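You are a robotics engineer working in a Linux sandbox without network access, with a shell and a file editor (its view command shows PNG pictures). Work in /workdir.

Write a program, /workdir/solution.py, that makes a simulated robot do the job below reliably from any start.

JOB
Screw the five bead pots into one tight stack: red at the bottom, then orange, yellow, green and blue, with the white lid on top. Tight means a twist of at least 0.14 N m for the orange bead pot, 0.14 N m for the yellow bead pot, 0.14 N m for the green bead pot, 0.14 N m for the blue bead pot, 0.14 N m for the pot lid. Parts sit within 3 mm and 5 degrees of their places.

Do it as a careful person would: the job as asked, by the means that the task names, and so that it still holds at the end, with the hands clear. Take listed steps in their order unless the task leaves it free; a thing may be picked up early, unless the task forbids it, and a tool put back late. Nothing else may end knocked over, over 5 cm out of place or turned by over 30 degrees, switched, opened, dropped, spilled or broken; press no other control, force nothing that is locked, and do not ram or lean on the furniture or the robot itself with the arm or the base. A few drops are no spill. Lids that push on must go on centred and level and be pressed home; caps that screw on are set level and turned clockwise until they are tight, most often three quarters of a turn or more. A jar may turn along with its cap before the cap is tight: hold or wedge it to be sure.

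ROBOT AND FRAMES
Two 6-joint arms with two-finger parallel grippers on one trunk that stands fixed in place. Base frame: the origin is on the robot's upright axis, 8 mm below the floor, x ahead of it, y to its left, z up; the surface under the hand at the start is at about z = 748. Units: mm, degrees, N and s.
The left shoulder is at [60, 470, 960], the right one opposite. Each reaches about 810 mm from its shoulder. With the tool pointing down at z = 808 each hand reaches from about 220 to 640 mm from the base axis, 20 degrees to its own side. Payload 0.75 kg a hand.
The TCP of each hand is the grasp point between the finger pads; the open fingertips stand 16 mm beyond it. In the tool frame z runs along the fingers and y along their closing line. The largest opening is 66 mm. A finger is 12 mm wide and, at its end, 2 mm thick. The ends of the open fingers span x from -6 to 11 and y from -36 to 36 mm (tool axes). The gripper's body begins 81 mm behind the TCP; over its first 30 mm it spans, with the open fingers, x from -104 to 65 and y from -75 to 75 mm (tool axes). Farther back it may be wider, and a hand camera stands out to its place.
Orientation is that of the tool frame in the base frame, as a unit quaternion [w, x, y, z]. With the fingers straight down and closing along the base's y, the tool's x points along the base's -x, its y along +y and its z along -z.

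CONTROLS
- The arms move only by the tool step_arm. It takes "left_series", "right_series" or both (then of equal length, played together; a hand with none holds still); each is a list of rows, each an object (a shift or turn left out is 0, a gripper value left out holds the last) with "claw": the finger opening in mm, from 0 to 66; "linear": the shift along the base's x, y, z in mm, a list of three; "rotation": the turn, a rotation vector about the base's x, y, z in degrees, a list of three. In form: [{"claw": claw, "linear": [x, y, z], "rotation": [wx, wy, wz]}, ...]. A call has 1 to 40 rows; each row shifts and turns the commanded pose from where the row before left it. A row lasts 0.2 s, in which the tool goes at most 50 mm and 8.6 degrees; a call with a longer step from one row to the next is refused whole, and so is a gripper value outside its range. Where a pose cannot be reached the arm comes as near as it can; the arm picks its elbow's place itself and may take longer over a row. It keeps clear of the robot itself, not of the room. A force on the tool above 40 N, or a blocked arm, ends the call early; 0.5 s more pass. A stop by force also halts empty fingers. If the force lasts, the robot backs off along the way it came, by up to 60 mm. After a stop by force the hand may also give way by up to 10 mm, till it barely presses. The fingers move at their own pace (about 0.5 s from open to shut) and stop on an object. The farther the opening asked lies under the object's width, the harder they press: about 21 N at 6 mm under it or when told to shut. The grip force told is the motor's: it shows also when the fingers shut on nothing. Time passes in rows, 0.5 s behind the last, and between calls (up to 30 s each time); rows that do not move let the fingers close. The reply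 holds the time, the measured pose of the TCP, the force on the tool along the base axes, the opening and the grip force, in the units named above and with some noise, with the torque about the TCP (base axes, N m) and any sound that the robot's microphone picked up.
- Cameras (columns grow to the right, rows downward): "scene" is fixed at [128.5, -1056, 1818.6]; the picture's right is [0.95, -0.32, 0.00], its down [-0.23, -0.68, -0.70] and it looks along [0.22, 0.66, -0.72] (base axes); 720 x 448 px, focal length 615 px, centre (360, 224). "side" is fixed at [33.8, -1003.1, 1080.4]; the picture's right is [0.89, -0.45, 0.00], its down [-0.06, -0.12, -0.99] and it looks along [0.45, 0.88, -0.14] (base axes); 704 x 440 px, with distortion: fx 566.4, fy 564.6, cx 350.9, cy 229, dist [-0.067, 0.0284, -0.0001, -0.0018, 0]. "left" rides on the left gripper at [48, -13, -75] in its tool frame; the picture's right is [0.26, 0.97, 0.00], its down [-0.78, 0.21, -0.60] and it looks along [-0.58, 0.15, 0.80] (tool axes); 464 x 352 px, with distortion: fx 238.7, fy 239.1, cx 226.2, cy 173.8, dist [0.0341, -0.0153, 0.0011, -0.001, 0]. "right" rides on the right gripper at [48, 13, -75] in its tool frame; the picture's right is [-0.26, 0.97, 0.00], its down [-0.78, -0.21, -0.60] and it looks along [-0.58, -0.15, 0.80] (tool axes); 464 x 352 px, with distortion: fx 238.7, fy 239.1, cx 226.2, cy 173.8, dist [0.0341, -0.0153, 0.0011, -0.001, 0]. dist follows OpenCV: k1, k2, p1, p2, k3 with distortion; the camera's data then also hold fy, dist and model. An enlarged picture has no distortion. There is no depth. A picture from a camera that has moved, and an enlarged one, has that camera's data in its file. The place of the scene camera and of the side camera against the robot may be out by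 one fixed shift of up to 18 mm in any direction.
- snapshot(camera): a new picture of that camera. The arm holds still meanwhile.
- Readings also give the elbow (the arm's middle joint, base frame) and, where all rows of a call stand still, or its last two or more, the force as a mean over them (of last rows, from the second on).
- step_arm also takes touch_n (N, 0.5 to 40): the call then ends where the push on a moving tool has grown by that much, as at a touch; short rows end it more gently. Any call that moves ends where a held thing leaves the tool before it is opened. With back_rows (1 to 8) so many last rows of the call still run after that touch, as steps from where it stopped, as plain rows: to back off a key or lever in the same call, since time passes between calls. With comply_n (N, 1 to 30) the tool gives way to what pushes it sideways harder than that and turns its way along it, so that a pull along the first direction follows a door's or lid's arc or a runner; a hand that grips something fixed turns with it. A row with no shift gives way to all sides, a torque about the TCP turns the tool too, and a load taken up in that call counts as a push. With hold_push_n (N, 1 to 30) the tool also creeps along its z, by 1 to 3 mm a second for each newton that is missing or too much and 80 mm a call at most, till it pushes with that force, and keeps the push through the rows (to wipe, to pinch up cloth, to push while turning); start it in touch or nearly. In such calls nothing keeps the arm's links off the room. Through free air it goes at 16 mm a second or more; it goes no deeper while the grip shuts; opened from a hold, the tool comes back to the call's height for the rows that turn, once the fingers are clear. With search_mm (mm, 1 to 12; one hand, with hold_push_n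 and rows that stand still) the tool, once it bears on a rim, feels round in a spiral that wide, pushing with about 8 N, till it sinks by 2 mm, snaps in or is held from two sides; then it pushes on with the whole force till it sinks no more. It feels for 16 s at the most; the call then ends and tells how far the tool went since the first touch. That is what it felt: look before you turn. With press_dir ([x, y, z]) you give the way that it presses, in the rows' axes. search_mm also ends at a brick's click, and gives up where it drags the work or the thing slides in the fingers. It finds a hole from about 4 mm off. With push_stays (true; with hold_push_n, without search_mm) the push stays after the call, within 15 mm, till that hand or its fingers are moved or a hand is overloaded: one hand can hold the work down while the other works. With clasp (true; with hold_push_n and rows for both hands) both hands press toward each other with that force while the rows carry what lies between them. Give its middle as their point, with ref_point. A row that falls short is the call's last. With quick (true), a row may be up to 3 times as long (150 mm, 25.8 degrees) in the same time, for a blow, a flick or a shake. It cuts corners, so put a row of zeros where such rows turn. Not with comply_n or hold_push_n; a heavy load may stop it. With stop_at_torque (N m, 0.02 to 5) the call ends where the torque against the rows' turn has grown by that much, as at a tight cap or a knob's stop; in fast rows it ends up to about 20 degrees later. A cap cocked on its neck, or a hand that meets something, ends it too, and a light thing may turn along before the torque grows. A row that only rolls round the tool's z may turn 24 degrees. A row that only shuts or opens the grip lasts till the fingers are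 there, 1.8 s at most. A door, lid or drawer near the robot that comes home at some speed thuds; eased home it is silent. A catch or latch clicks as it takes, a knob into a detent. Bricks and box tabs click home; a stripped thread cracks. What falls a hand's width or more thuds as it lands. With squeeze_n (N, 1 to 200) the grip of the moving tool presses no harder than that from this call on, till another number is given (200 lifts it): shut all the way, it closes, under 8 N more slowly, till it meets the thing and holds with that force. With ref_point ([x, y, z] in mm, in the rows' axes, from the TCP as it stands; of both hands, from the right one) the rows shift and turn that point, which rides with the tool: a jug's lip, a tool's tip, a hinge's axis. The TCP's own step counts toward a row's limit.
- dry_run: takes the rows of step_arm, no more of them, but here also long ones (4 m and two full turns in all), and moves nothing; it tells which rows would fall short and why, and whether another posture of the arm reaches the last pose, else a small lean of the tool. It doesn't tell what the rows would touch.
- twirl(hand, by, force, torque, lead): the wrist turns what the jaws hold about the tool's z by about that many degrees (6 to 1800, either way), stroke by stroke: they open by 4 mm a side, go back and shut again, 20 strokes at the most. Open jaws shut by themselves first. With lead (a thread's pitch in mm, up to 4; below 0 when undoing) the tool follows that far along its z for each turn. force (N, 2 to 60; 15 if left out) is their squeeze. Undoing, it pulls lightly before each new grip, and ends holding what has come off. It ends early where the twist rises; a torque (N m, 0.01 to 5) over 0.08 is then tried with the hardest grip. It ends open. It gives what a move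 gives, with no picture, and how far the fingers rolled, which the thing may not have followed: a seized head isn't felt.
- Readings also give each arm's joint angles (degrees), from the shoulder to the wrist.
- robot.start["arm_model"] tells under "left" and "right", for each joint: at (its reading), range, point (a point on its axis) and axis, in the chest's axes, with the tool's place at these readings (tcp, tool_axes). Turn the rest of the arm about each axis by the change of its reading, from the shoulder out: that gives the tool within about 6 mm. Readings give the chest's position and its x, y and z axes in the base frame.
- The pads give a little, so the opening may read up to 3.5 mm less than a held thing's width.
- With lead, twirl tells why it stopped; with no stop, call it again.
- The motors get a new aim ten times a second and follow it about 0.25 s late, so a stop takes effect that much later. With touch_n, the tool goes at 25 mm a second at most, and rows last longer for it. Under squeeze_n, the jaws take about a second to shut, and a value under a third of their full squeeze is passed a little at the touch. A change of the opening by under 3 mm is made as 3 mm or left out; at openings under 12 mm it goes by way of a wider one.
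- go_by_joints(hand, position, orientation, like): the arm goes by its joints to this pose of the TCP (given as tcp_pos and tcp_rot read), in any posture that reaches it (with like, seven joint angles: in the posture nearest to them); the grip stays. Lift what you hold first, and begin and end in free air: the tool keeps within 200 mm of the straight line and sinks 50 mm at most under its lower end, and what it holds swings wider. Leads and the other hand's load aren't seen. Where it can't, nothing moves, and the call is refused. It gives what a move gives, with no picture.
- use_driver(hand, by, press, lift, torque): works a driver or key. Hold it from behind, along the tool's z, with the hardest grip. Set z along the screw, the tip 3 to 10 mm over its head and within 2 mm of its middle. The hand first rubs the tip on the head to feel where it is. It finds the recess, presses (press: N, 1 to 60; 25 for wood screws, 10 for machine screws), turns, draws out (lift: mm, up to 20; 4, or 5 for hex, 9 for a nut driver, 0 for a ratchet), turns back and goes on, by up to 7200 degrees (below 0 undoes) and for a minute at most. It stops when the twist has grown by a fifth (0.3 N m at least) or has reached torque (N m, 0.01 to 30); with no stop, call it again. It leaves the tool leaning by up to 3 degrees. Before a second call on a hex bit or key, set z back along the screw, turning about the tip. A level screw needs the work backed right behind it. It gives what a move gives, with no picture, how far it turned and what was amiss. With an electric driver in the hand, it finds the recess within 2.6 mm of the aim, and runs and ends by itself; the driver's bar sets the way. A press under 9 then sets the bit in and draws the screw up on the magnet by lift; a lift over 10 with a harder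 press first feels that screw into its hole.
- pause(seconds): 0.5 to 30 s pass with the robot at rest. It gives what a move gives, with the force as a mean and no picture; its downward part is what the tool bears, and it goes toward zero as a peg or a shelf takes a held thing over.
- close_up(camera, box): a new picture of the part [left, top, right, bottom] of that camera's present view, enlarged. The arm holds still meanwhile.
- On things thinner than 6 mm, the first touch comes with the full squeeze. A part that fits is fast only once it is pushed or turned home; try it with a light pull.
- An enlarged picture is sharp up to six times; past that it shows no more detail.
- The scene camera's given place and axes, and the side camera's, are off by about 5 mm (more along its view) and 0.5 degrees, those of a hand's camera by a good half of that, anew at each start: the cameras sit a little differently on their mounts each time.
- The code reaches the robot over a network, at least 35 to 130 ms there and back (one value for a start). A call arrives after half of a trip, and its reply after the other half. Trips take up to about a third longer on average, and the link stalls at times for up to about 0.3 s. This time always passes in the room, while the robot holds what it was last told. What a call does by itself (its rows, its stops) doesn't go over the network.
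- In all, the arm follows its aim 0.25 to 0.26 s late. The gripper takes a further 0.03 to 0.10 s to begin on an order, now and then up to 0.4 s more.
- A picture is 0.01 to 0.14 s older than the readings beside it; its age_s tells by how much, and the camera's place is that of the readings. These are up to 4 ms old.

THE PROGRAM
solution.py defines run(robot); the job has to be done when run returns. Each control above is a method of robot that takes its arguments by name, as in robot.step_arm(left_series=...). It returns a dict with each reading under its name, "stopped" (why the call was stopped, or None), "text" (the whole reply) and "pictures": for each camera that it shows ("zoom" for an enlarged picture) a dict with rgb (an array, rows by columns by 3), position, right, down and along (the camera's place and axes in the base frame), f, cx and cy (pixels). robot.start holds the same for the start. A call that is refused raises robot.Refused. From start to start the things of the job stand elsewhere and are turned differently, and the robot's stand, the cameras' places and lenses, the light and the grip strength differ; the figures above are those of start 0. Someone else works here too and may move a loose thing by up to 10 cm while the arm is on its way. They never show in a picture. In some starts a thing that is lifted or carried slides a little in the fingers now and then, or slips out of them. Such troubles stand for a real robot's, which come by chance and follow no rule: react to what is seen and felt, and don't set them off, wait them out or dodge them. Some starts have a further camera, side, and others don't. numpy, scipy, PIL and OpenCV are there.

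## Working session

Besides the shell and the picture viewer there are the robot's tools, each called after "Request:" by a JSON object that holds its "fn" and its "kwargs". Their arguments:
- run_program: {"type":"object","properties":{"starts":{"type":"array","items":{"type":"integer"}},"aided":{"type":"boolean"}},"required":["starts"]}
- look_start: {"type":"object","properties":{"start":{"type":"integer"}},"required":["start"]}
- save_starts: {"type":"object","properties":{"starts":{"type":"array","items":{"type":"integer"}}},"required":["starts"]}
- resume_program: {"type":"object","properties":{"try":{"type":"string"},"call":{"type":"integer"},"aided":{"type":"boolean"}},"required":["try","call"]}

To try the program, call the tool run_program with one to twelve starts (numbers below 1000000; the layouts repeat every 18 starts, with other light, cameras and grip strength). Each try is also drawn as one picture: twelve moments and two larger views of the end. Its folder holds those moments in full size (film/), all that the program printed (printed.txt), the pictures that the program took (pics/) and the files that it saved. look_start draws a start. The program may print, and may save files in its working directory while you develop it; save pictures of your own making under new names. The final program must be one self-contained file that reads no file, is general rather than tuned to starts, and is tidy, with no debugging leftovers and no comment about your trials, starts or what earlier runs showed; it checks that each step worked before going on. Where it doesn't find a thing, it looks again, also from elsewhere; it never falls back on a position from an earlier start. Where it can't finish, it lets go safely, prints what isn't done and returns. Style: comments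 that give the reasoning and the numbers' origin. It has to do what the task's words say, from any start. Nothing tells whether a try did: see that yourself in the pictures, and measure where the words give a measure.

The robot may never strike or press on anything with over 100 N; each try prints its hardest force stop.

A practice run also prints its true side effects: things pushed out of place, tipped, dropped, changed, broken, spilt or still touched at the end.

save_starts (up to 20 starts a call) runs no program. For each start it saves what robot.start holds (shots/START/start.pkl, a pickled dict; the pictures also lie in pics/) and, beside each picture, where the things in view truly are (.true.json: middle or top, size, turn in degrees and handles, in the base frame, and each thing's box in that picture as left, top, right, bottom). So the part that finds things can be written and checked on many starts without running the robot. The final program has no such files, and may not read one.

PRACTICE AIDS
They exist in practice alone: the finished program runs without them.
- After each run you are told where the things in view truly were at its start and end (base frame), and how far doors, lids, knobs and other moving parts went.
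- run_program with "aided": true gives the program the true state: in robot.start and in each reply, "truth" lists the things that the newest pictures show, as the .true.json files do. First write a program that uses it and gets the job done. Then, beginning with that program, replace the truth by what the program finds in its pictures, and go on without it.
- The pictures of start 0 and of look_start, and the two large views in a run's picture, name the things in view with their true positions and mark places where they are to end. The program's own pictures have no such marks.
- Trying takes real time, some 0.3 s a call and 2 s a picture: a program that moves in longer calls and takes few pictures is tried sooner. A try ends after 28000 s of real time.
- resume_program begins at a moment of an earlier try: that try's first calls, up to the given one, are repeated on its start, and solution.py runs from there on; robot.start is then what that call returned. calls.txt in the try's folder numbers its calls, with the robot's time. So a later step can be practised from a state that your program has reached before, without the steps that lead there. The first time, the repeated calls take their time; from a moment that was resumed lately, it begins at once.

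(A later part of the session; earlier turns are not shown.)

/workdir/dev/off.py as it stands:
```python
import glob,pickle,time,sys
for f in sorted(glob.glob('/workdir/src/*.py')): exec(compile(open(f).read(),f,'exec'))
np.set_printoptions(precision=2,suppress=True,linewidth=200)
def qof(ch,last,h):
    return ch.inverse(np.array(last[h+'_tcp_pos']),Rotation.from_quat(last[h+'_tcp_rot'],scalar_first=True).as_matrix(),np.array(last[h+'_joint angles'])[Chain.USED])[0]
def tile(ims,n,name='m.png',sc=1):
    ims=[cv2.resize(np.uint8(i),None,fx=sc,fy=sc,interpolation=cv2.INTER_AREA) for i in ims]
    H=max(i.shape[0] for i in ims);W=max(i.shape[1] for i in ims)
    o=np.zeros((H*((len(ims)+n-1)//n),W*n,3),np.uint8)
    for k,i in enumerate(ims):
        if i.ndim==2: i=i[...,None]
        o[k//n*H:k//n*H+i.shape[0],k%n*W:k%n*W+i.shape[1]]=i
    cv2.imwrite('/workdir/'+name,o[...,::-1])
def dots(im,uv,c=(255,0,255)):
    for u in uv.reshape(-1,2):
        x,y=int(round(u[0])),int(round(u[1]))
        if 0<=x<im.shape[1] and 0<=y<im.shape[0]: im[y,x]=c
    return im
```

```bash
cd /workdir && cat src/30_view.py src/40_calib.py src/50_parts.py
```

```text
class View:
    """A hand camera's picture together with the camera's true place in the board frame."""

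    def __init__(self, picture, chain, q, errors):
        self.rgb = np.asarray(picture["rgb"], np.float32)
        self.size = np.array(self.rgb.shape[1::-1])
        self.focal = np.array([picture["f"], picture.get("fy", picture["f"])])
        self.centre = np.array([picture["cx"], picture["cy"]]) - 0.5  # to pixel middles
        self.distortion = picture.get("dist", np.zeros(5))
        self.chain, self.q = chain, q
        tcp, tool, _ = chain.forward(q)
        axes = Rotation.from_matrix(np.transpose([picture[k] for k in ("right", "down", "along")]))
        self.mount = (np.array(picture["position"]) - tcp) @ tool, tool.T @ axes.as_matrix()
        self.place(errors)

    def place(self, errors):
        self.tcp, self.tool = errors.tool_pose(self.chain, self.q)
        self.position = self.tcp + self.tool @ (self.mount[0] + errors.mount_shift)
        self.axes = self.tool @ errors.mount_turn @ self.mount[1]

    def lens(self, points):
        """Pixels of points given in the camera's own axes."""
        depth = np.maximum(points[..., 2], 1)
        x, y = points[..., 0] / depth, points[..., 1] / depth
        k1, k2, p1, p2, k3 = self.distortion
        r2 = np.minimum(x * x + y * y, 2.5)  # the polynomial holds only within the picture
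        gain = 1 + r2 * (k1 + r2 * (k2 + r2 * k3))
        return self.centre + self.focal * np.stack([x * gain + 2 * p1 * x * y + p2 * (r2 + 2 * x * x),
                                                    y * gain + 2 * p2 * x * y + p1 * (r2 + 2 * y * y)], -1)

    def project(self, points):
        return self.lens((points - self.position) @ self.axes)

    def shows(self, pixels):
        return np.all((pixels > 2) & (pixels < self.size - 3), axis=-1)


def sample(image, pixels):
    """An image's values at an array of pixels with two or more leading axes."""
    grid = pixels.reshape(-1, pixels.shape[-2], 2).astype(np.float32)
    values = cv2.remap(image, grid, None, cv2.INTER_LINEAR, borderMode=cv2.BORDER_REPLICATE)
    return values.reshape(pixels.shape[:-1] + image.shape[2:])


def match(view, image, points, across, reach):
    """Shift an outline until it lies on an image's edges.

    A grey image is to be higher at points + across than at points - across, a coloured one just
    different. The rows of `reach` span the shifts to try. Gives the best shift, and the contrast that each point has there.
    """
    image = cv2.GaussianBlur(image, (0, 0), 0.8)
    grid = np.stack(np.meshgrid(*[np.linspace(-1, 1, 13)] * len(reach)), -1).reshape(-1, len(reach)) @ reach
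    spacing = np.linalg.norm(reach[0]) / 6
    length = np.linalg.norm(across, axis=1, keepdims=True)
    shift = np.zeros(3)
    while True:
        at = view.project(points + (shift + grid)[:, None])
        side = view.project(points + shift + across * np.maximum(1, spacing / length)) - view.project(points + shift)
        contrasts = np.nan_to_num([sample(image, at + k * side) - sample(image, at - k * side)
                                   for k in (0.3, 0.6, 1)])
        if image.ndim == 3:
            contrasts = np.linalg.norm(contrasts, axis=-1)
        # asinh lets many fair edges outweigh a few very strong ones.
        best = np.arcsinh(contrasts / (0.03 if image.ndim == 3 else 0.15)).sum((0, 2)).argmax()
        shift = shift + grid[best]
        if spacing < 0.1:
            return shift, contrasts[-1, best]
        grid, spacing = grid / 3, spacing / 3


def felt_outline():
    """Points every 8 mm along the felt's edge, and their outward normals."""
    points, normals = [], []
    for across, along in ((X, Y), (Y, X)):
        half = FELT_HALF @ along[:2] - 10
        for normal in (across, -across):
            for t in np.arange(-half, half + 1, 8):
                points.append(normal * (FELT_HALF @ across[:2]) + along * t)
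                normals.append(normal)
    return np.array(points), np.array(normals)


OUTLINE, OUTWARD = felt_outline()


def spot_board(view):
    """Find the wooden rim in an uncalibrated view: the board's pose and a function from board points to pixels."""
    light = np.log(cv2.GaussianBlur(view.rgb, (0, 0), 1) + 10)
    warmth = cv2.morphologyEx(light[..., 0] - light[..., 2], cv2.MORPH_TOPHAT, np.ones((15, 15)))
    distance = cv2.distanceTransform(np.uint8(warmth < 0.2), cv2.DIST_L2, 3)
    rim = OUTLINE[::2] + OUTWARD[::2] * RIM_WIDTH / 2

    def pixels(points, trials):
        in_base = points @ turn(Z, -trials[:, 3:4]) + trials[:, None, :3]
        camera = turn(trials[:, 4:] @ [X, Y], 1) @ view.axes
        return view.lens((in_base - view.position) @ camera)

    def misfit(trials):
        at = pixels(rim, trials.T)
        return np.where(view.shows(at), np.sqrt(np.minimum(sample(distance, at), 25)), 5).mean(1)

    # The board's x, y, z and yaw: anywhere ahead within both arms' reach. Then the camera's tilt.
    bounds = [(400, 640), (-130, 130), (715, 785), (-20, 20), (-8, 8), (-8, 8)]
    best = min((differential_evolution(misfit, bounds, popsize=30, maxiter=150, seed=seed, polish=False,
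                                       vectorized=True, updating="deferred") for seed in range(3)),
               key=lambda result: result.fun)
    return best.x[:4], lambda points: pixels(points.reshape(-1, 3), best.x[None]).reshape(*points.shape[:-1], 2)


def rim_edges(view, project, reach):
    """Where felt meets wood, within `reach` mm of where `project` expects it.

    Gives the numbers of the outline's points that were found, their pixels and the edge's normals.
    """
    steps = np.arange(-reach - 14, reach + 22, 0.5)
    pixels = project(OUTLINE[:, None] + OUTWARD[:, None] * steps[:, None])
    profiles = sample(cv2.GaussianBlur(view.rgb, (0, 0), 0.7), pixels)
    light = uniform_filter1d(np.log(profiles + 6), 9, axis=1)
    red, warmth = light[..., 0], light[..., 0] - light[..., 2]
    at = np.flatnonzero(np.abs(steps) <= reach)
    inner, felt, wood, table = at - 18, at - 9, at + 8, at + 36  # in half millimetres
    # Wood is warmer than felt and table, and brighter than felt, though less so than a finger's edge.
    rise = red[:, wood] - red[:, felt]
    likely = (view.shows(pixels[:, inner]) & view.shows(pixels[:, table]) & (rise > 0.12) & (rise < 1)
              & (np.abs(red[:, felt] - red[:, inner]) < 0.3) & (red[:, table] > red[:, felt] - 0.3))
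    score = likely * np.minimum(warmth[:, wood] - warmth[:, felt], 1.5 * (warmth[:, wood] - warmth[:, table]))
    found = np.flatnonzero(score.max(1) > 0.2)
    slope = gaussian_filter1d(profiles[..., 0], 1.5, axis=1, order=1)
    offsets = []
    for n in found:
        first = at[score[n].argmax()] - 6
        peak = first + slope[n, first:first + 12].argmax()
        a, b, c = slope[n, peak - 1:peak + 2]
        offsets.append(steps[peak] + np.clip(0.25 * (a - c) / min(a - 2 * b + c, -1e-6), -0.5, 0.5))
    points = OUTLINE[found] + OUTWARD[found] * np.reshape(offsets, (-1, 1))
    along = project(points + np.cross(OUTWARD[found], Z)) - project(points)
    return found, project(points), along[:, ::-1] * [-1, 1] / np.linalg.norm(along, axis=1, keepdims=True)


def fit_errors(views, edges, errors):
    """The errors that best explain the rim in all views, and each edge point's miss in pixels."""
    def misses(values):
        trial = Errors(values, errors.mount_shift)
        for view in views:
            view.place(trial)
        return np.concatenate([((view.project(OUTLINE[found]) - pixels) * normals).sum(1)
                               for view, (found, pixels, normals) in zip(views, edges)])

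    values = least_squares(lambda v: np.r_[misses(v), v / Errors.SPREAD], errors.values,
                           loss="soft_l1", f_scale=0.5, x_scale="jac", max_nfev=40).x
    return Errors(values, errors.mount_shift), np.abs(misses(values))


# A fingertip's outline as the hand's camera sees it (tool frame, y from the pad): upper edge, end
# and lower edge, each with its two ends and the direction that leads off the finger.
FINGER_EDGES = np.array([[[8.99, 2.8, 14], [11.28, 8.36, 2], [0.7, 0, 0.7]],
                         [[7.2, 0.03, 15.84], [0, -0.07, 15.61], [0, -1, 0]],
                         [[-2.08, 0.22, 13], [-6.74, 1.53, 0], [0, -1, 0]]])


def camera_shift(view, opening):
    """The camera's shift on its mount, from where it sees the black fingertips, and the fit's quality."""
    part = np.linspace(0, 1, 12)[:, None]
    points = np.concatenate([a + (b - a) * part for a, b, _ in FINGER_EDGES]) + Y * opening / 2
    across = 0.5 * np.repeat(FINGER_EDGES[:, 2], len(part), axis=0)
    points, across = (np.concatenate([v, v * [1, -1, 1]]) @ view.tool.T for v in (points, across))
    shift, contrast = match(view, np.log(view.rgb.mean(2) + 40), view.tcp + points, across, 8 * view.tool.T)
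    return -shift @ view.tool, np.mean(contrast > 0.1)


# Stances for calibration, for the left hand (the right one mirrors them): x, y, z, the direction in
# which the camera looks, lean. Much roll and some lean tell the wrist's offsets apart.
SURVEY = [(-35, 300, 220, -90, 0), (-55, 220, 230, -30, 0), (-85, 130, 180, 40, 0), (-85, 100, 180, -170, 0),
          (-95, 40, 180, -45, 20), (-175, 0, 190, -50, 0), (-175, 0, 130, 50, 0), (-185, 200, 250, 0, 0)]


def calibrate(arm, shift):
    """Learn the arm's errors and the board's place, from viewpoints shifted by `shift` mm outward."""
    arm.errors = Errors(np.zeros(len(Errors.SPREAD)))  # until the board is found, its frame is the base frame
    arm.take_stance()
    arm.move(arm.park(), 0, 0, step=35)
    arm.roll(20)
    arm.idle += arm.torques(16)[0]
    note('idle', arm.idle)

    def look_from(x, y, z, direction, lean):
        position = np.array([x, (y + shift) * arm.side, z])
        arm.move(position, arm.twist_toward(position, direction * arm.side), lean, step=35)
        return arm.look()

    arm.grip(49)
    arm.move(arm.stance[:3] + abs(shift) * X, shift)
    mount_shift, quality = camera_shift(arm.look([116, 40, 348, 216]), arm.read("gripper_width"))
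    arm.grip(OPEN)
    if quality < 0.7:
        raise Trouble(f"the {arm.hand} camera does not show the fingers")
    views = [look_from(480, 310, 980, -90, 0)]
    board, project = spot_board(views[0])
    edges = [rim_edges(views[0], project, 8)]
    note("first", quality, len(edges[0][0]))
    if len(edges[0][0]) < 50:
        raise Trouble(f"the {arm.hand} camera does not show the board")
    arm.errors, _ = fit_errors(views, edges, Errors(np.r_[np.zeros(13), board], mount_shift))
    arm.take_stance()
    for viewpoint in SURVEY[1:]:
        views.append(look_from(*viewpoint))
        edges.append(rim_edges(views[-1], views[-1].project, 20))
        arm.errors, _ = fit_errors(views, edges, arm.errors)
    edges = [rim_edges(view, view.project, 4) for view in views]
    arm.errors, misses = fit_errors(views, edges, arm.errors)
    note("cal", arm.hand, len(misses), np.median(misses), np.mean(misses > 1), arm.errors.values, mount_shift)
    if len(misses) < 200 or np.mean(misses > 1) > 0.2:
        raise Trouble(f"the {arm.hand} camera's views of the board do not agree")
    return views


# Hue of each pot in the plane of `chroma` (deg).
HUE = {"red": -10, "orange": 18, "yellow": 52, "green": 152, "blue": -131}


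def chroma(rgb):
    """Colour as a point in a plane where brightness drops out and a colour cast is a mere shift."""
    return np.log(rgb + 8) @ np.float32([[1, 0], [-0.5, 0.866], [-0.5, -0.866]])


def likeness(view, part):
    """An image that is high on a part: its colour, or brightness for the white lid."""
    if part == "lid":
        return np.log(view.rgb.min(2) + 8)
    return chroma(view.rgb) @ np.float32(turn(Z, HUE[part])[:2, 0])


def spokes(toward, half_angle, count):
    """Level unit vectors fanned out to both sides of a direction."""
    angles = np.arctan2(toward[1], toward[0]) + np.radians(np.linspace(-half_angle, half_angle, count))
    return np.stack([np.cos(angles), np.sin(angles), np.zeros(count)], 1)


def near_side(eye):
    """Half the angle of a part's wall that shows from `eye` (deg)."""
    return np.degrees(np.arccos(RADIUS / max(np.hypot(*eye[:2]), 30)))


def band_outline(eye):
    """Lower edge, upper edge and sides of a pot's colour band; `eye` and all count from its foot."""
    out = spokes(eye, 0.9 * near_side(eye), 24)
    sides = np.repeat(spokes(eye, near_side(eye), 2), 3, axis=0)
    heights = np.tile([2.5, 5, 7.5], 2)[:, None]
    return (np.concatenate([RADIUS * out, RADIUS * out + BAND_HEIGHT * Z, RADIUS * sides + heights * Z]),
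            0.6 * np.concatenate([Z - out, out - Z, -sides]))


def bead_outline(eye):
    """Far edge of the beads' top layer."""
    out = spokes(-eye, 105, 48)
    middles = 19.25 * out + 25 * Z
    off = np.cross(np.cross(Z, out), eye - middles)
    off /= np.linalg.norm(off, axis=1, keepdims=True)
    return middles + 2.4 * off, -1.8 * off


def lid_outline(eye):
    """The lid's top, and the near part of its lower edge. Its knurls make it look a little small."""
    top, bottom = spokes(-eye, 177, 60), spokes(eye, 0.9 * near_side(eye), 16)
    return np.concatenate([24.6 * top + LID_HEIGHT * Z, 24.6 * bottom]), -0.8 * np.concatenate([top, bottom])


def locate(view, part, foot, reach, level=True, cover=None):
    """Where an upright part's foot is, within about `reach` mm of a guess; None if it is not there.

    With `level` the guess's height is taken as known. `cover` is the foot of a part above it,
    which leaves only its band in sight.
    """
    eye = view.position - foot
    pieces = [lid_outline] if part == "lid" else [band_outline, bead_outline] if cover is None else [band_outline]
    points, across = (np.concatenate(v) for v in zip(*[piece(eye) for piece in pieces]))
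    beside = unit(np.cross(eye, Z))
    span = [X, Y] if level else [beside, np.cross(beside, unit(eye)), 1.5 * unit(eye)]
    # In the hand's shadow the white lid is as often darker than the pale table as lighter.
    image = np.dstack([likeness(view, part), 2 * chroma(view.rgb)]) if part == "lid" else likeness(view, part)
    if cover is not None:
        corners = view.project(np.concatenate([cover + RADIUS * spokes(X, 175, 36) + z * Z for z in (0, LID_HEIGHT)]))
        image[cv2.fillConvexPoly(np.zeros(image.shape, np.uint8), cv2.convexHull(np.int32(corners)), 1) > 0] = np.nan
    shift, contrast = match(view, image, foot + points, across, reach * np.array(span))
    seen = view.shows(view.project(foot + shift + points))
    quality = np.mean(seen & (contrast > 0.08))
    note("loc", part, foot + shift, quality, view=view, pts=foot + shift + points)
    return foot + shift if quality > (0.6 if cover is None else 0.4) else None


def grounded(places):
    """The points of the board or the table under these places."""
    on_board = np.all(np.abs(places[..., :2]) < FELT_HALF + RIM_WIDTH, axis=-1, keepdims=True)
    return np.concatenate([places[..., :2], np.where(on_board, 0, -BOARD_HEIGHT)], axis=-1)


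def blobs(view, part, height=0):
    """Round patches that may be this part, best first: (foot, hue against their surroundings)."""
    # From the robot's platform to just behind the board, short of the leaflet and its pictures.
    feet = np.stack(np.meshgrid(np.arange(-280, 140, 4.0), np.arange(-400, 400, 4.0), 0), -1).reshape(-1, 3)
    feet = grounded(feet) + height * Z
    middles = feet + Z * (LID_HEIGHT if part == "lid" else 16)
    seen = view.shows(view.project(middles))
    feet, middles = feet[seen], middles[seen, None]
    if not len(feet):
        return []
    circle = spokes(X, 165, 12)[None]
    if part != "lid":
        # A pot is about as high as wide, so it looks round from any side: face the circle to the camera.
        sight = unit(middles - view.position)
        level = unit(np.cross(sight, view.axes[:, 1]))
        circle = circle[..., :1] * level + circle[..., 1:2] * np.cross(sight, level)
    disc = view.project(middles + np.concatenate([8 * circle[:, ::2], (20 if part == "lid" else 17) * circle], 1))
    ring = view.project(middles + 35 * circle)
    image = cv2.GaussianBlur(likeness(view, part), (0, 0), 1)
    score = np.percentile(sample(image, disc), 15, axis=1) - np.percentile(sample(image, ring), 70, axis=1)
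    colours = cv2.GaussianBlur(chroma(view.rgb), (0, 0), 1)
    found = []
    while score.max() > (0.2 if part == "lid" else 0.1) and len(found) < 6:
        best = score.argmax()
        near = np.linalg.norm(feet - feet[best], axis=1) < 40
        a, b = np.median(sample(colours, disc[[best]])[0], 0) - np.median(sample(colours, ring[[best]])[0], 0)
        found.append((feet[near & (score > 0.7 * score[best])].mean(0), float(np.degrees(np.arctan2(b, a)))))
        score[near] = 0
    return found



def fit_pose(views, pot, guess):
    """Middle and axis of a pot that lies anyhow, within about 30 mm of a guess of its middle.

    Rays are cast at a trial pot; the best pose is the one whose band, underside and beads explain
    most of the colour in the views.
    """
    grid = np.stack(np.meshgrid(*[np.linspace(-60, 60, 48)] * 2), -1)
    bundles = []
    for view in views:
        sight = unit(guess - view.position)
        level = unit(np.cross(sight, view.axes[:, 1]))
        points = guess + grid @ [level, np.cross(sight, level)]
        pixels = view.project(points)
        seen = view.shows(pixels)
        colour = sample(cv2.GaussianBlur(likeness(view, pot), (0, 0), 1), pixels)[seen]
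        bundles.append((view.position, unit(points[seen] - view.position), colour - np.median(colour)))

    def axis_of(tilt, direction):
        return np.transpose([np.sin(tilt) * np.cos(direction), np.sin(tilt) * np.sin(direction), np.cos(tilt)])

    def crossings(eyes, axes, rays, radius):
        """Heights over the foot at which rays enter and leave an endless tube; NaN where they miss it."""
        eye_along, ray_along = (eyes * axes).sum(1, keepdims=True), axes @ rays.T
        a, b = 1.0001 - ray_along ** 2, eyes @ rays.T - eye_along * ray_along
        square = b * b - a * ((eyes * eyes).sum(1, keepdims=True) - eye_along ** 2 - radius ** 2)
        root = np.sqrt(np.where(square > 0, square, np.nan))
        return [POT_HEIGHT / 2 + eye_along + ray_along * (sign * root - b) / a for sign in (-1, 1)]

    def misfit(trials):
        axes, explained = axis_of(*trials[3:]), 0
        for eye, rays, colour in bundles:
            enter, leave = crossings(eye - trials[:3].T, axes, rays, RADIUS)
            band, underside = (enter > 0) & (enter < BAND_HEIGHT), (enter < 0) & (leave > 0)
            inner = crossings(eye - trials[:3].T, axes, rays, 21.5)
            beads = (np.minimum(*inner) < 27) & (np.maximum(*inner) > BAND_HEIGHT) & ~band & ~underside
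            explained += sum(np.maximum(area @ colour, 0) ** 2 / (area.sum(1) + 1) for area in (band, underside, beads))
        return -explained

    bounds = [*zip(guess[:2] - 30, guess[:2] + 30), (5, 32), (0, np.pi)]
    # A pot's two ends look much alike, so each quarter of the compass gets a search of its own.
    best = min((differential_evolution(misfit, bounds + [(first, first + 2)], popsize=10, maxiter=50, seed=0, polish=False,
                                       vectorized=True, updating="deferred") for first in np.arange(4) * np.pi / 2),
               key=lambda result: result.fun)
    note("pose", best.x[:3], np.degrees(best.x[3:]), best.fun)
    return best.x[:3], *np.degrees(best.x[3:])
```

```bash
cd /workdir && cat dev/harness.py dev/drop.py show.sh dev/sum.py; ls runs | tail -8; cut -c1-260 runs/030_start3/printed.txt | head -70
```

```text
# ---- dev harness
import pickle, traceback
np.set_printoptions(precision=1,suppress=True,linewidth=250)
_S={'log':[],'truth':{},'locs':[]}
_F=open('notes.txt','w')
class _R:
    def __init__(s,r): s._r=r; s.start=r.start; s.Refused=r.Refused; s._n('start',{},r.start)
    def _n(s,n,kw,r):
        for t in r.get('truth') or []: _S['truth'][t['name']]=t
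        _S['log'].append((n,kw,{k:v for k,v in r.items() if k!='pictures'}))
        x=[l for l in r.get('text','').split('\n') if not l.startswith(('left','right','chest','t:'))]
        if n in('step_arm','pause','go_by_joints') and (r.get('stopped') or [l for l in x if 'sound' in l or 'hear' in l]): print('#%d !!'%(len(_S['log'])-1),[l[:90] for l in x])
    def __getattr__(s,n):
        def f(**kw):
            r=getattr(s._r,n)(**kw); s._n(n,kw,r); return r
        return f
def note(*a,truth=(),view=None,pts=None):
    o=[('%.2f'%v if isinstance(v,(float,np.floating)) else str(v)) for v in a]
    for n in truth:
        for k,t in _S['truth'].items():
            if n in k and 'pot' in k: o.append('| %s %s y%d t%s'%(n[:3],' '.join('%d'%v for v in t['centre']),t['yaw'],t['tilt']))
    _F.write(' '.join(['#%d'%(len(_S['log'])-1)]+o)+'\n'); _F.flush()
    if view is not None:
        _S['locs'].append((len(_S['log'])-1,a,{k:(np.uint8(v) if k=='rgb' else v) for k,v in view.__dict__.items() if k!='chain'},pts))
_run=run
def run(robot):
    try: _run(_R(robot))
    except Exception: print(traceback.format_exc()[-350:])
    finally:
        pickle.dump(_S['log'],open('log.pkl','wb')); pickle.dump(_S['locs'],open('locs.pkl','wb'))

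# ---- dev only: lay parts down badly on purpose, to practise the recovery
_bring=Job.bring;_done=set()
def _drop(self,part):
    if part in _done: return _bring(self,part)
    _done.add(part);arm=self.arm
    rng=np.random.default_rng(int(abs(arm.errors.values[13])*1000)+len(_done))
    seat=self.feet[self.stack[-1]];h=seat[2]+POT_HEIGHT+17+self.held[2]
    arm.move(np.r_[arm.stance[:2],h],rng.uniform(-150,150),rng.uniform(0,40))
    f=rng.choice([0,0.5,0.75,0.85])
    arm.move(np.r_[arm.stance[:2]+f*(seat[:2]-arm.stance[:2])+[rng.choice([0,0,50])*(f<0.6),0],h+5])
    note("DROP",part,arm.stance,f)
    arm.grip(66);arm.link.call("pause",seconds=2);arm.move(arm.stance[:3]+25*Z);arm.grip(0);arm.link.call("snapshot",camera="scene")
    note("LANDED",truth=[part,'red'])
    raise Trouble("dropped "+part)
Job.bring=_drop
grep -E "$2" runs/$1/notes.txt | cut -c1-${3:-170}
# per run: drift of the stack per phase, thread angles, troubles
import re,sys,pickle,glob,numpy as np
for d in sum([sorted(glob.glob('/workdir/runs/'+a+'*')) for a in sys.argv[1:]],[]):
    L=pickle.load(open(d+'/log.pkl','rb'));T={};H=[]
    for c,kw,r in L:
        for t in r.get('truth') or []:
            if 'pot' in t['name'] and 'board' not in t['name']: T[t['name'].replace('pot ','').split()[0]]=t
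        H.append(dict(T))
    N=[l.split() for l in open(d+'/notes.txt')];P=['red','orange','yellow','green','blue','lid']
    out=[];dr=[]
    for b,p in zip(P,P[1:]):
        S=[int(l[0][1:]) for l in N if l[1:3]==['SEAT',p]];M=[int(l[0][1:]) for l in N if l[1:3]==['MEASURE',p]]
        if not S or not M: continue
        s=max(k for k in S if k<M[0]);rel=lambda k:H[k][p]['yaw']-H[k][b]['yaw']
        ang=lambda k:(rel(s)-rel(k))%360+360
        out.append('%s n%d %d/%d'%(p[0],len([k for k in S if k<M[0]]),ang(M[min(1,len(M)-1)]),ang(-1)))
        ks=[S[0],s]+M[:2];xy=[np.array(H[k]['red']['centre'][:2]) for k in ks]
        dr.append(p[0]+' '.join('(%d,%d)'%tuple(b-a) for a,b in zip(xy,xy[1:])))
    print(d[14:],' | '.join(out),'grip',[l[-1] for l in N if l[1]=='held'][0])
029_start14
029_start15
029_start16
029_start17
030_start2
030_start3
030_start6
030_start7
Trying again: the right hand cannot reach [-164.   39.   70.  136.    0.].
Trying again: the right hand cannot reach [-162.   65.   64. -160.    0.].
Trying again: the right hand cannot reach [-161.   66.   63. -160.    0.].
Trying again: the right hand cannot reach [-161.   67.   64. -160.    0.].
Trying again: the right hand cannot reach [-162.   66.   65. -160.    0.].
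Trying again: the right hand cannot reach [-162.   66.   63. -160.    0.].
Trying again: the right hand cannot reach [-162.   65.   63. -160.    0.].
Trying again: the right hand cannot reach [-161.   66.   64. -160.    0.].
Trying again: the right hand cannot reach [-161.   66.   63. -160.    0.].
Gave up: too many attempts at the orange pot.
Not screwed tight in the stack: orange pot, yellow pot, green pot, blue pot, lid.
```

```bash
cd /workdir && cut -c1-200 runs/030_start3/notes.txt | head -50; echo; cut -c1-200 runs/030_start7/notes.txt | sed -n 5,40p
```

```text
#21 idle 0.03
#29 first 1.00 143
#51 cal left 675 0.16 0.01 [  0.2  -0.7  -2.1   1.4   0.1  -0.1   0.   -0.4   0.    0.   -0.   -0.2   0.  524.9   2.2 759.1  -3.5] [ 0.6 -1.1  0.3]
#51 parts [-1.1  5.7  0. ] [  38.1 -193.5    0. ] [-31.5 125.9   0. ] [ -31.3 -115.     0. ] [ 39.2 200.8   0. ] [ 60. -78.   0.] -0.06 22.23 51.60 142.09 -126.85 -145.10
#72 idle 0.05
#80 first 1.00 141
#102 cal right 700 0.12 0.01 [ -0.2   0.1  -0.8  -2.4   1.4   0.1   0.3  -0.4  -0.2  -0.   -0.2   0.    0.1 529.6  -6.5 757.9  -4.2] [3.2 1.7 1.1]
#102 pick red left 0 20
#109 loc red [0.2 0.9 0. ] 0.95
#129 settle 7 [-0.4  1.4 -0.4] [ 14.5 -12.6]
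#137 loc red [-189.3   -7.4   10. ] 0.95
#137 held red [ 4.9 -0.1 22.8] 48.6 32.8
#147 pick red left 0 0
#154 loc red [-191.3   -5.4   -8. ] 0.89
#154 pick red right 0 0
#163 loc red [-193.4   12.7   -7.3] 0.10
#164 sight red [-165.6   60.5   -8. ] -3.67
#164 pick red right 0 10
#171 loc red [-163.6   63.5   -6.8] 0.94
#171 pick orange right 0 0
#178 loc orange [  39.6 -199.5    0. ] 0.93
#186 settle 1 [-0.9  0.2 -0.5] [-0.2 -0.2]
#194 loc orange [-162.  -101.8   12.2] 0.91
#194 held orange [-1.7  0.2 21.7] 48.6 33.1
#196 TROUBLE the right hand cannot reach [-164.   39.   70.  136.    0.]
#206 pick red right 0 10
#213 loc red [-163.4   63.3   -6.9] 0.92
#213 pick orange right 0 0
#220 loc orange [-164.6 -101.8   -8. ] 0.93
#228 settle 1 [0.8 0.7 0.5] [-0.1  0.1]
#236 loc orange [-165.1 -103.9   11.5] 0.93
#236 held orange [ 1.1  0.2 21.4] 48.6 33.4
#239 TROUBLE the right hand cannot reach [-162.   65.   64. -160.    0.]
#249 pick red right 0 10
#256 loc red [-163.6   63.6   -7.2] 0.93
#256 pick orange right 0 0
#263 loc orange [-163.7 -101.3   -8. ] 0.93
#273 settle 2 [-0.2 -0.4 -0.8] [-0.2 -0.1]
#281 loc orange [-163.7 -102.    15.1] 0.93
#281 held orange [-0.3  0.1 20.1] 48.6 33.1
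#284 TROUBLE the right hand cannot reach [-161.   66.   63. -160.    0.]
#294 pick red right 0 10
#301 loc red [-163.5   63.4   -6.6] 0.92
#301 pick orange right 0 0
#308 loc orange [-165.4 -102.7   -8. ] 0.92
#318 settle 2 [-0.5 -0.7 -0.3] [-0.2 -0.2]
#326 loc orange [-161.7  -99.5   12.3] 0.93
#326 held orange [-1.3  0.4 20.7] 49.0 32.7
#329 TROUBLE the right hand cannot reach [-161.   67.   64. -160.    0.]
#339 pick red right 0 10

#72 idle 0.04
#80 first 1.00 138
#102 cal right 682 0.11 0.01 [  0.2  -0.2  -1.3   1.2  -0.3   0.    0.1  -0.4   0.   -0.   -0.    0.3  -0.  504.2  13.8 746.8   4.9] [ 0.1 -1.8  0.5]
#102 pick red left 0 15
#109 loc red [0.3 0.7 0. ] 0.94
#117 settle 1 [ 0.8 -0.2  0.4] [  9.5 -11.5]
#125 loc red [-171.1    3.6    7.1] 0.95
#125 held red [ 4.6 -0.5 23.7] 48.5 27.5
#135 pick red left 0 0
#142 loc red [-169.4    1.    -8. ] 0.92
#142 pick red right 0 0
#151 loc red [-163.3    0.3  -21.2] 0.00
#152 sight red [-153.2   89.8   -8. ] -4.30
#152 pick red right 0 15
#159 loc red [-151.6   93.3   -7. ] 0.95
#159 pick orange right 0 0
#166 loc orange [  39.8 -199.9    0. ] 0.95
#174 settle 1 [-0.7 -0.3  0.8] [-0.3 -0.2]
#182 loc orange [-150.6  -71.2   10.6] 0.91
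#182 held orange [-1.1  0.2 22.4] 48.5 27.6
#182 TROUBLE the right hand cannot reach [-152.  -72.   65. -148.   40.]
#192 pick red right 0 15
#199 loc red [-151.6   93.4   -6.9] 0.93
#199 pick orange right 0 0
#206 loc orange [-149.9  -70.4   -8. ] 0.94
#212 settle 0 [0.2 0.7 0.6] [ 0.1 -0.1]
#220 loc orange [-152.   -72.9   11.6] 0.91
#220 held orange [ 1.7  0.3 21. ] 48.8 27.3
#223 TROUBLE the right hand cannot reach [-151.   94.   64. -160.    0.]
#233 pick red right 0 15
#240 loc red [-152.    93.2   -7. ] 0.92
#240 pick orange right 0 0
#247 loc orange [-151.5  -71.3   -8. ] 0.94
#257 settle 2 [0.4 0.  0.3] [-0.1 -0. ]
#265 loc orange [-152.6  -72.4   12.4] 0.92
#265 held orange [ 0.8  0.  21.3] 48.8 26.8
```

```bash
cd /workdir && cat > dev/tr.py <<'E'
import pickle,sys,numpy as np
L=pickle.load(open('/workdir/runs/'+sys.argv[1]+'/log.pkl','rb'));a,b=int(sys.argv[2]),int(sys.argv[3]);names=sys.argv[4:]
for i in range(a,b):
    c,kw,r=L[i]
    t=[(t['name'][:6],t['centre'],t['yaw'],t['tilt']) for t in r.get('truth') or [] if any(n in t['name'] for n in names) and 'board' not in t['name']]
    print(i,c[:9],r.get('t'),'L',r.get('left_tcp_pos'),'R',r.get('right_tcp_pos'),t)
E
python3 dev/tr.py 030_start3 152 166 red; python3 dev/tr.py 030_start7 140 153 red; ls runs/030_start3 runs/030_start3/film
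```

```text
152 step_arm 231.8 L [322.4, 15.0, 814.4] R [271.0, -400.1, 979.5] [('red be', [330.0, 4.0, 766.0], -108.0, 0)]
153 go_by_joi 232.6 L [322.8, 15.5, 814.4] R [271.0, -400.1, 979.5] [('red be', [330.0, 4.0, 766.0], -108.0, 0)]
154 close_up None L None R None [('red be', [330.0, 4.0, 766.0], -108.0, 0)]
155 step_arm 234.0 L [322.0, 14.9, 844.8] R [271.0, -400.1, 979.5] [('red be', [330.0, 4.0, 766.0], -108.0, 0)]
156 go_by_joi 234.8 L [321.7, 15.7, 844.9] R [271.0, -400.1, 979.5] [('red be', [330.0, 4.0, 766.0], -108.0, 0)]
157 step_arm 239.8 L [278.8, 393.3, 977.7] R [271.0, -400.1, 979.5] [('red be', [330.0, 4.0, 766.0], -108.0, 0)]
158 go_by_joi 240.5 L [279.7, 393.2, 977.7] R [271.0, -400.1, 979.5] [('red be', [330.0, 4.0, 766.0], -108.0, 0)]
159 step_arm 245.6 L [279.8, 393.2, 977.7] R [325.1, -16.9, 847.6] [('red be', [362.0, 71.0, 766.0], -110.0, 0)]
160 go_by_joi 246.3 L [279.8, 393.2, 977.7] R [324.9, -17.4, 847.8] [('red be', [362.0, 71.0, 766.0], -110.0, 0)]
161 step_arm 247.7 L [279.8, 393.2, 977.7] R [324.3, -14.3, 822.5] [('red be', [362.0, 71.0, 766.0], -110.0, 0)]
162 go_by_joi 248.5 L [279.8, 393.2, 977.7] R [323.9, -15.5, 819.7] [('red be', [362.0, 71.0, 766.0], -110.0, 0)]
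163 close_up None L None R None [('red be', [362.0, 71.0, 766.0], -110.0, 0)]
164 snapshot None L None R None [('red be', [362.0, 71.0, 766.0], -110.0, 0)]
165 step_arm 250.2 L [279.8, 393.2, 977.7] R [322.3, -18.0, 843.9] [('red be', [362.0, 71.0, 766.0], -110.0, 0)]
140 step_arm 230.5 L [329.7, 16.8, 806.4] R [281.7, -395.3, 978.6] [('red be', [335.0, 2.0, 756.0], -99.0, 0)]
141 go_by_joi 231.4 L [329.6, 17.1, 806.4] R [281.7, -395.3, 978.6] [('red be', [335.0, 2.0, 756.0], -99.0, 0)]
142 close_up None L None R None [('red be', [335.0, 2.0, 756.0], -99.0, 0)]
143 step_arm 233.0 L [328.5, 18.2, 836.5] R [281.7, -395.3, 978.6] [('red be', [335.0, 2.0, 756.0], -99.0, 0)]
144 go_by_joi 233.9 L [327.8, 18.0, 837.5] R [281.7, -395.3, 978.6] [('red be', [335.0, 2.0, 756.0], -99.0, 0)]
145 step_arm 238.9 L [277.8, 398.9, 977.0] R [281.7, -395.3, 978.6] [('red be', [335.0, 2.0, 756.0], -99.0, 0)]
146 go_by_joi 239.8 L [277.3, 399.0, 976.9] R [281.7, -395.3, 978.6] [('red be', [335.0, 2.0, 756.0], -99.0, 0)]
147 step_arm 244.9 L [277.3, 399.0, 976.9] R [324.7, -8.3, 837.3] [('red be', [335.0, 2.0, 756.0], -99.0, 0)]
148 go_by_joi 245.8 L [277.3, 399.0, 976.9] R [324.4, -9.1, 837.5] [('red be', [335.0, 2.0, 756.0], -99.0, 0)]
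149 step_arm 247.2 L [277.3, 399.0, 976.9] R [326.0, -6.5, 812.4] [('red be', [344.0, 83.0, 756.0], -98.0, 0)]
150 go_by_joi 248.1 L [277.3, 399.0, 976.9] R [325.4, -6.7, 810.3] [('red be', [345.0, 97.0, 756.0], -98.0, 0)]
151 close_up None L None R None [('red be', [345.0, 97.0, 756.0], -98.0, 0)]
152 snapshot None L None R None [('red be', [345.0, 97.0, 756.0], -98.0, 0)]
runs/030_start3:
calls.txt
film
film.png
locs.pkl
log.pkl
notes.txt
pics
printed.txt
solution.py

runs/030_start3/film:
00_0s.png
01_34s.png
02_64s.png
03_103s.png
04_148s.png
05_214s.png
06_267s.png
07_375s.png
08_515s.png
09_669s.png
10_744s.png
11_857s.png
```

```bash
cd /workdir && grep -n -E "DROP" runs/030_start2/notes.txt; awk '/DROP yellow/{f=1} f' runs/030_start2/notes.txt | cut -c1-150 | head -60
```

```text
22:#190 DROP orange [-120.1 -197.9   69.5   37.4   26.2] 0.00
85:#477 DROP yellow [-178.9   44.6  101.5  -44.5   18.8] 0.50
#477 DROP yellow [-178.9   44.6  101.5  -44.5   18.8] 0.50
#483 LANDED | yel 417 58 770 y-117 t180 | red 335 -9 762 y147 t0
#483 TROUBLE dropped yellow
#483 LOST yellow [-171.7   42.2  102.7]
#487 pick orange left 0 0
#492 loc orange [-178.9  -37.9   20.1] 0.92
#492 pick yellow left 0 0
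#499 loc yellow [-157.1   34.    -8. ] 0.02
#500 sight yellow [-103.   34.    0.] 51.81
#500 pick yellow left 0 0
#507 loc yellow [-94.2  29.    0. ] 0.71
#515 settle 1 [ 0.7 -0.  -0.8] [ 0.2 -0.2]
#523 loc yellow [-182.5  129.7   13.5] 0.40
#523 TROUBLE the yellow pot has slipped
#533 pick orange left 0 0
#540 loc orange [-178.8  -38.    19.8] 0.92
#540 pick yellow left 0 0
#547 loc yellow [-180.8  127.9   -8. ] 0.47
#548 sight yellow [-178.  126.   -8.] 50.17
#548 pick yellow left 0 0
#555 loc yellow [-180.5  127.6   -8. ] 0.47
#565 sight yellow [-179.6  129.1   -8. ] 49.77
#565 pick yellow left 0 0
#572 loc yellow [-180.6  127.5   -8. ] 0.46
#583 pose [-178.5  126.6    5.5] [  5.3 189.1] -215.68
#583 STAND left 126.14 -2.64 2.64
#599 settle 3 [-0.5  1.   0.3] [2.5 0.6]
#614 pick orange left 0 0
#621 loc orange [-179.1  -37.9   20. ] 0.91
#621 pick yellow left 0 0
#628 loc yellow [-67.  118.9   0. ] 0.61
#636 settle 1 [-0.2  0.5 -0.1] [-0.1 -0. ]
#644 loc yellow [-176.1  126.5    4.1] 0.75
#644 held yellow [-1.9  1.1 32.3] 48.6 33.2
#654 pick orange left 0 0
#661 loc orange [-178.8  -38.1   20.2] 0.92
#661 pick yellow left 0 0
#668 loc yellow [-189.3  133.6   -8. ] 0.47
#669 sight yellow [-187.5  132.5   -8. ] 49.90
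#669 pick yellow left 0 0
#676 loc yellow [-189.3  133.9   -8. ] 0.47
#686 sight yellow [-187.7  136.6   -8. ] 48.88
#686 pick yellow left 0 0
#693 loc yellow [-181.   128.2   -8. ] 0.68
#703 settle 2 [ 1.1 -0.2  0.5] [ 0.  -0.1]
#711 loc yellow [-179.9  130.6    1.8] 0.71
#711 held yellow [ 2.2  1.6 31.1] 48.6 33.4
#721 pick orange left 0 0
#728 loc orange [-178.9  -37.9   19.9] 0.93
#728 pick yellow left 0 0
#735 loc yellow [-185.7  132.5   -8. ] 0.47
#736 sight yellow [-184.5  131.5   -8. ] 50.07
#736 pick yellow left 0 0
#743 loc yellow [-185.6  132.4   -8. ] 0.47
#753 sight yellow [-183.7  133.7   -8. ] 50.12
#753 pick yellow left 0 0
#760 loc yellow [-185.4  132.3   -8. ] 0.47
#771 pose [-183.5  131.8    5.1] [  5.8 287.6] -216.11
#771 STAND left 27.66 -2.92 2.92
#783 settle 1 [-0.3  0.6 -0.4] [-1.1  3. ]
```

```bash
cd /workdir && awk '/DROP orange/{f=1} f' runs/030_start2/notes.txt | cut -c1-150 | head -30; echo; awk '/DROP orange/{f=1} f' runs/030_start6/notes.txt | cut -c1-150 | head -12
```

```text
#190 DROP orange [-120.1 -197.9   69.5   37.4   26.2] 0.00
#196 LANDED | ora 415 -169 770 y-126 t0 | red 343 -4 762 y-108 t0
#196 TROUBLE dropped orange
#196 LOST orange [-109.6 -195.8   75.8]
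#200 pick red right 0 0
#205 loc red [-170.3  -32.9   -8.8] 0.91
#205 pick orange right 0 0
#212 loc orange [ -92.2 -196.     0. ] 0.27
#213 sight orange [ -88.  -193.5    0. ] 25.32
#213 pick orange right 0 0
#220 loc orange [ -87.4 -192.5    0. ] 0.94
#228 settle 1 [0.4 0.4 0.3] [-0.2  0. ]
#236 loc orange [-169.1 -196.9    0.6] 0.91
#236 held orange [ 0.6  0.1 35.4] 48.6 33.0
#246 pick red right 0 0
#253 loc red [-170.3  -32.9   -9.1] 0.92
#253 pick orange right 0 0
#260 loc orange [-168.2 -197.1   -8. ] 0.93
#276 settle 5 [0.3 1.1 0.3] [ 0.2 -0. ]
#284 loc orange [-169.9 -197.5   14.2] 0.93
#284 held orange [ 0.8  0.  19.6] 48.6 33.0
#290 loc orange [-167.4  -33.8   39.8] 0.96
#290 held orange [ 0.4  0.4 23.3] 48.6 33.3
#290 loc red [-170.1  -33.9   -8. ] 0.78
#290 SEAT orange [ 0.2 -1.   0. ] [ 2.7  0.1 47.8] | ora 347 -4 811 y47 t0 | red 343 -4 762 y-108 t0
#298 settle 3 [-0.7  0.7 -0.7] [0.  0.2]
#303 loc orange [-171.4  -36.9   23.4] 0.92
#303 held orange [ 1.   0.1 23.3] 48.6 32.9
#303 loc red [-170.9  -36.6   -8. ] 0.80
#303 SEAT orange [-0.7 -2.7  0. ] [-0.6 -0.2 31.4] | ora 342 -7 794 y48 t0 | red 342 -7 762 y-108 t0

#263 DROP orange [-178.   -16.8   70.9  -82.4   19.8] 0.85
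#269 LANDED | ora 220 -401 761 y-120 t90 | red 347 1 753 y-105 t0
#269 TROUBLE dropped orange
#269 LOST orange [-183.4  -11.9   74.5]
#273 pick orange right 0 0
#276 loc orange [-178.3    9.3    4.6] 0.50
#346 TROUBLE the orange pot is nowhere to be seen
#346 pick orange right 0 0
#349 loc orange [-178.3    9.4    4.6] 0.49
#419 TROUBLE the orange pot is nowhere to be seen
#419 pick orange right 0 0
#422 loc orange [-178.4    9.6    4.7] 0.47
```

```bash
cd /workdir && cat dev/locs.py; python3 dev/locs.py 0.9 030_start2:507,555,628,693,260,711; python3 dev/tr.py 030_start2 500 1000 yellow | grep close_up | awk '{print $1,$(NF-4),$(NF-3),$(NF-2),$NF}' | tr '\n' ';'
```

```text
exec(open('/workdir/dev/off.py').read())
ims=[]
for arg in sys.argv[2:]:
    run,ks=arg.split(':');LO=pickle.load(open(f'/workdir/runs/{run}/locs.pkl','rb'))
    for k in ks.split(','):
        S=[l for l in LO if l[0]==int(k)];im=S[0][2]['rgb'].copy()
        for l,c in zip(S,((255,0,255),(0,255,255),(255,255,0),(0,255,0))):
            v=View.__new__(View);v.__dict__.update(l[2])
            if l[3] is not None:
                for u in v.project(l[3]): cv2.circle(im,(int(round(u[0])),int(round(u[1]))),1,c,-1)
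        cv2.putText(im,run[4:]+' '+k,(4,14),0,.45,(255,255,0));ims.append(cv2.resize(im,(464,352),interpolation=cv2.INTER_AREA))
tile(ims,min(len(ims),4),sc=float(sys.argv[1]))
507 [417.0, 58.0, 770.0], 180)];523 [342.0, 158.0, 762.0], 180)];540 [345.0, 155.0, 762.0], 180)];547 [345.0, 155.0, 762.0], 180)];555 [345.0, 155.0, 762.0], 180)];572 [345.0, 155.0, 762.0], 180)];621 [450.0, 143.0, 770.0], 180)];628 [450.0, 143.0, 770.0], 180)];644 [341.0, 159.0, 784.0], 179)];661 [337.0, 161.0, 762.0], 180)];668 [337.0, 161.0, 762.0], 180)];676 [337.0, 161.0, 762.0], 180)];693 [337.0, 161.0, 762.0], 180)];711 [338.0, 162.0, 780.0], 180)];728 [341.0, 160.0, 762.0], 180)];735 [341.0, 160.0, 762.0], 180)];743 [341.0, 160.0, 762.0], 180)];760 [341.0, 160.0, 762.0], 180)];805 [454.0, 161.0, 770.0], 180)];812 [454.0, 161.0, 770.0], 180)];820 [454.0, 161.0, 770.0], 180)];830 [454.0, 161.0, 770.0], 180)];873 [453.0, 163.0, 770.0], 180)];880 [453.0, 163.0, 770.0], 180)];886 [453.0, 163.0, 770.0], 180)];896 [453.0, 163.0, 770.0], 180)];943 [452.0, 162.0, 770.0], 180)];950 [452.0, 162.0, 770.0], 180)];958 [452.0, 162.0, 770.0], 180)];968 [452.0, 162.0, 770.0], 180)];
```

View /workdir/m.png

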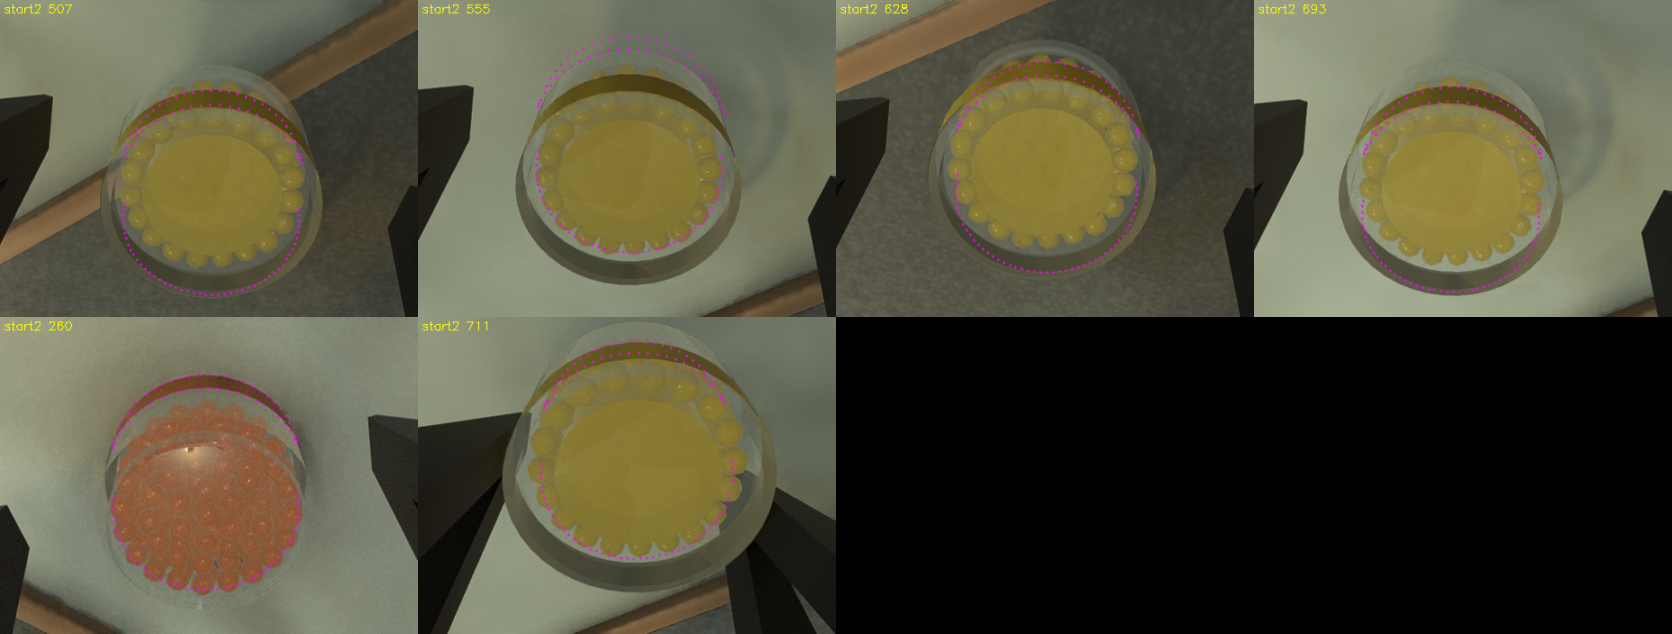

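```bash
cd /workdir && cat dev/off.py; ls -t dev/*.py | head -8; cat dev/x1.py | head -30; for p in red orange yellow green blue lid; do echo -n "$p: "; cat runs/029*/notes.txt runs/028*/notes.txt | grep -A1 "pick $p" | grep "loc $p" | awk '{print $NF}' | sort -n | head -8 | tr '\n' ' '; echo; done; grep -l " pose " runs/*/notes.txt
```

```text
import glob,pickle,time,sys
for f in sorted(glob.glob('/workdir/src/*.py')): exec(compile(open(f).read(),f,'exec'))
np.set_printoptions(precision=2,suppress=True,linewidth=200)
def qof(ch,last,h):
    return ch.inverse(np.array(last[h+'_tcp_pos']),Rotation.from_quat(last[h+'_tcp_rot'],scalar_first=True).as_matrix(),np.array(last[h+'_joint angles'])[Chain.USED])[0]
def tile(ims,n,name='m.png',sc=1):
    ims=[cv2.resize(np.uint8(i),None,fx=sc,fy=sc,interpolation=cv2.INTER_AREA) for i in ims]
    H=max(i.shape[0] for i in ims);W=max(i.shape[1] for i in ims)
    o=np.zeros((H*((len(ims)+n-1)//n),W*n,3),np.uint8)
    for k,i in enumerate(ims):
        if i.ndim==2: i=i[...,None]
        o[k//n*H:k//n*H+i.shape[0],k%n*W:k%n*W+i.shape[1]]=i
    cv2.imwrite('/workdir/'+name,o[...,::-1])
def dots(im,uv,c=(255,0,255)):
    for u in uv.reshape(-1,2):
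        x,y=int(round(u[0])),int(round(u[1]))
        if 0<=x<im.shape[1] and 0<=y<im.shape[0]: im[y,x]=c
    return im
dev/tr.py
dev/drop.py
dev/sum.py
dev/c9.py
dev/c8.py
dev/c7.py
dev/c6.py
dev/c5.py

def run(robot):
    link=Link(robot)
    for hand in ('left','right'):
        a=Arm(link,hand);a.swing(PARK*[1,a.side,1],0,0)
    for hand in ('left',):
        a=Arm(link,hand)
        def st(x,y,d,gap,up):
            foot=np.array([x,y,742.])
            ahead=turn(Z,d)@X
            axes=turn(Z,d)@turn(Y,-HOLD_LEAN)@TOOL_DOWN
            p=foot+16*Z-axes@[3.5,0,9]-gap*ahead+up*Z
            return np.r_[p,a.heading(p)-d,HOLD_LEAN]
        s=st(335,0,-90,110,90);print(s.round(),a.solve(s));a.swing(s[:3],*s[3:])
        first=True
        for d in (-75,-90,-100):
            for y in (-50,50):
                row=[]
                for x in (280,295,310,335,370):
                    qs=[a.solve(st(x,y,d,g,u)) for g,u in ((110,90),(45,15),(0,-3))]
                    if any(q is None for q in qs): row.append('ik%d'%[q is None for q in qs].index(True));continue
                    poses=[a.chain.forward(q)[:2] for q in [a.aim]+[q+a.sag(q) for q in qs]]
                    rows=[{"linear":(p1-p0).tolist(),"rotation":Rotation.from_matrix(r1@r0.T).as_rotvec(degrees=True).tolist()} for (p0,r0),(p1,r1) in zip(poses,poses[1:])]
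                    t=robot.dry_run(**{hand+'_series':rows})['text']
                    import re
                    if first: print(t[:300]);first=False
                    row.append(','.join(re.findall(r'short by ([\d.]+)',t)) or 'ok')
                print(d,y,row,None if qs[2] is None else qs[2].round())
red: 0.00 0.10 0.90 0.90 0.91 0.91 0.91 0.91 
orange: 0.09 0.10 0.91 0.91 0.91 0.92 0.92 0.92 
yellow: 0.00 0.91 0.92 0.92 0.92 0.92 0.92 0.92 
green: 0.00 0.00 0.87 0.87 0.88 0.88 0.88 0.88 
blue: 0.92 0.92 0.92 0.92 0.92 0.92 0.92 0.92 
lid: 0.21 0.24 0.83 0.84 0.86 0.87 0.92 1.00 
runs/023_start0/notes.txt
runs/023_start1/notes.txt
runs/025_start1/notes.txt
runs/026_start3/notes.txt
runs/030_start2/notes.txt
```

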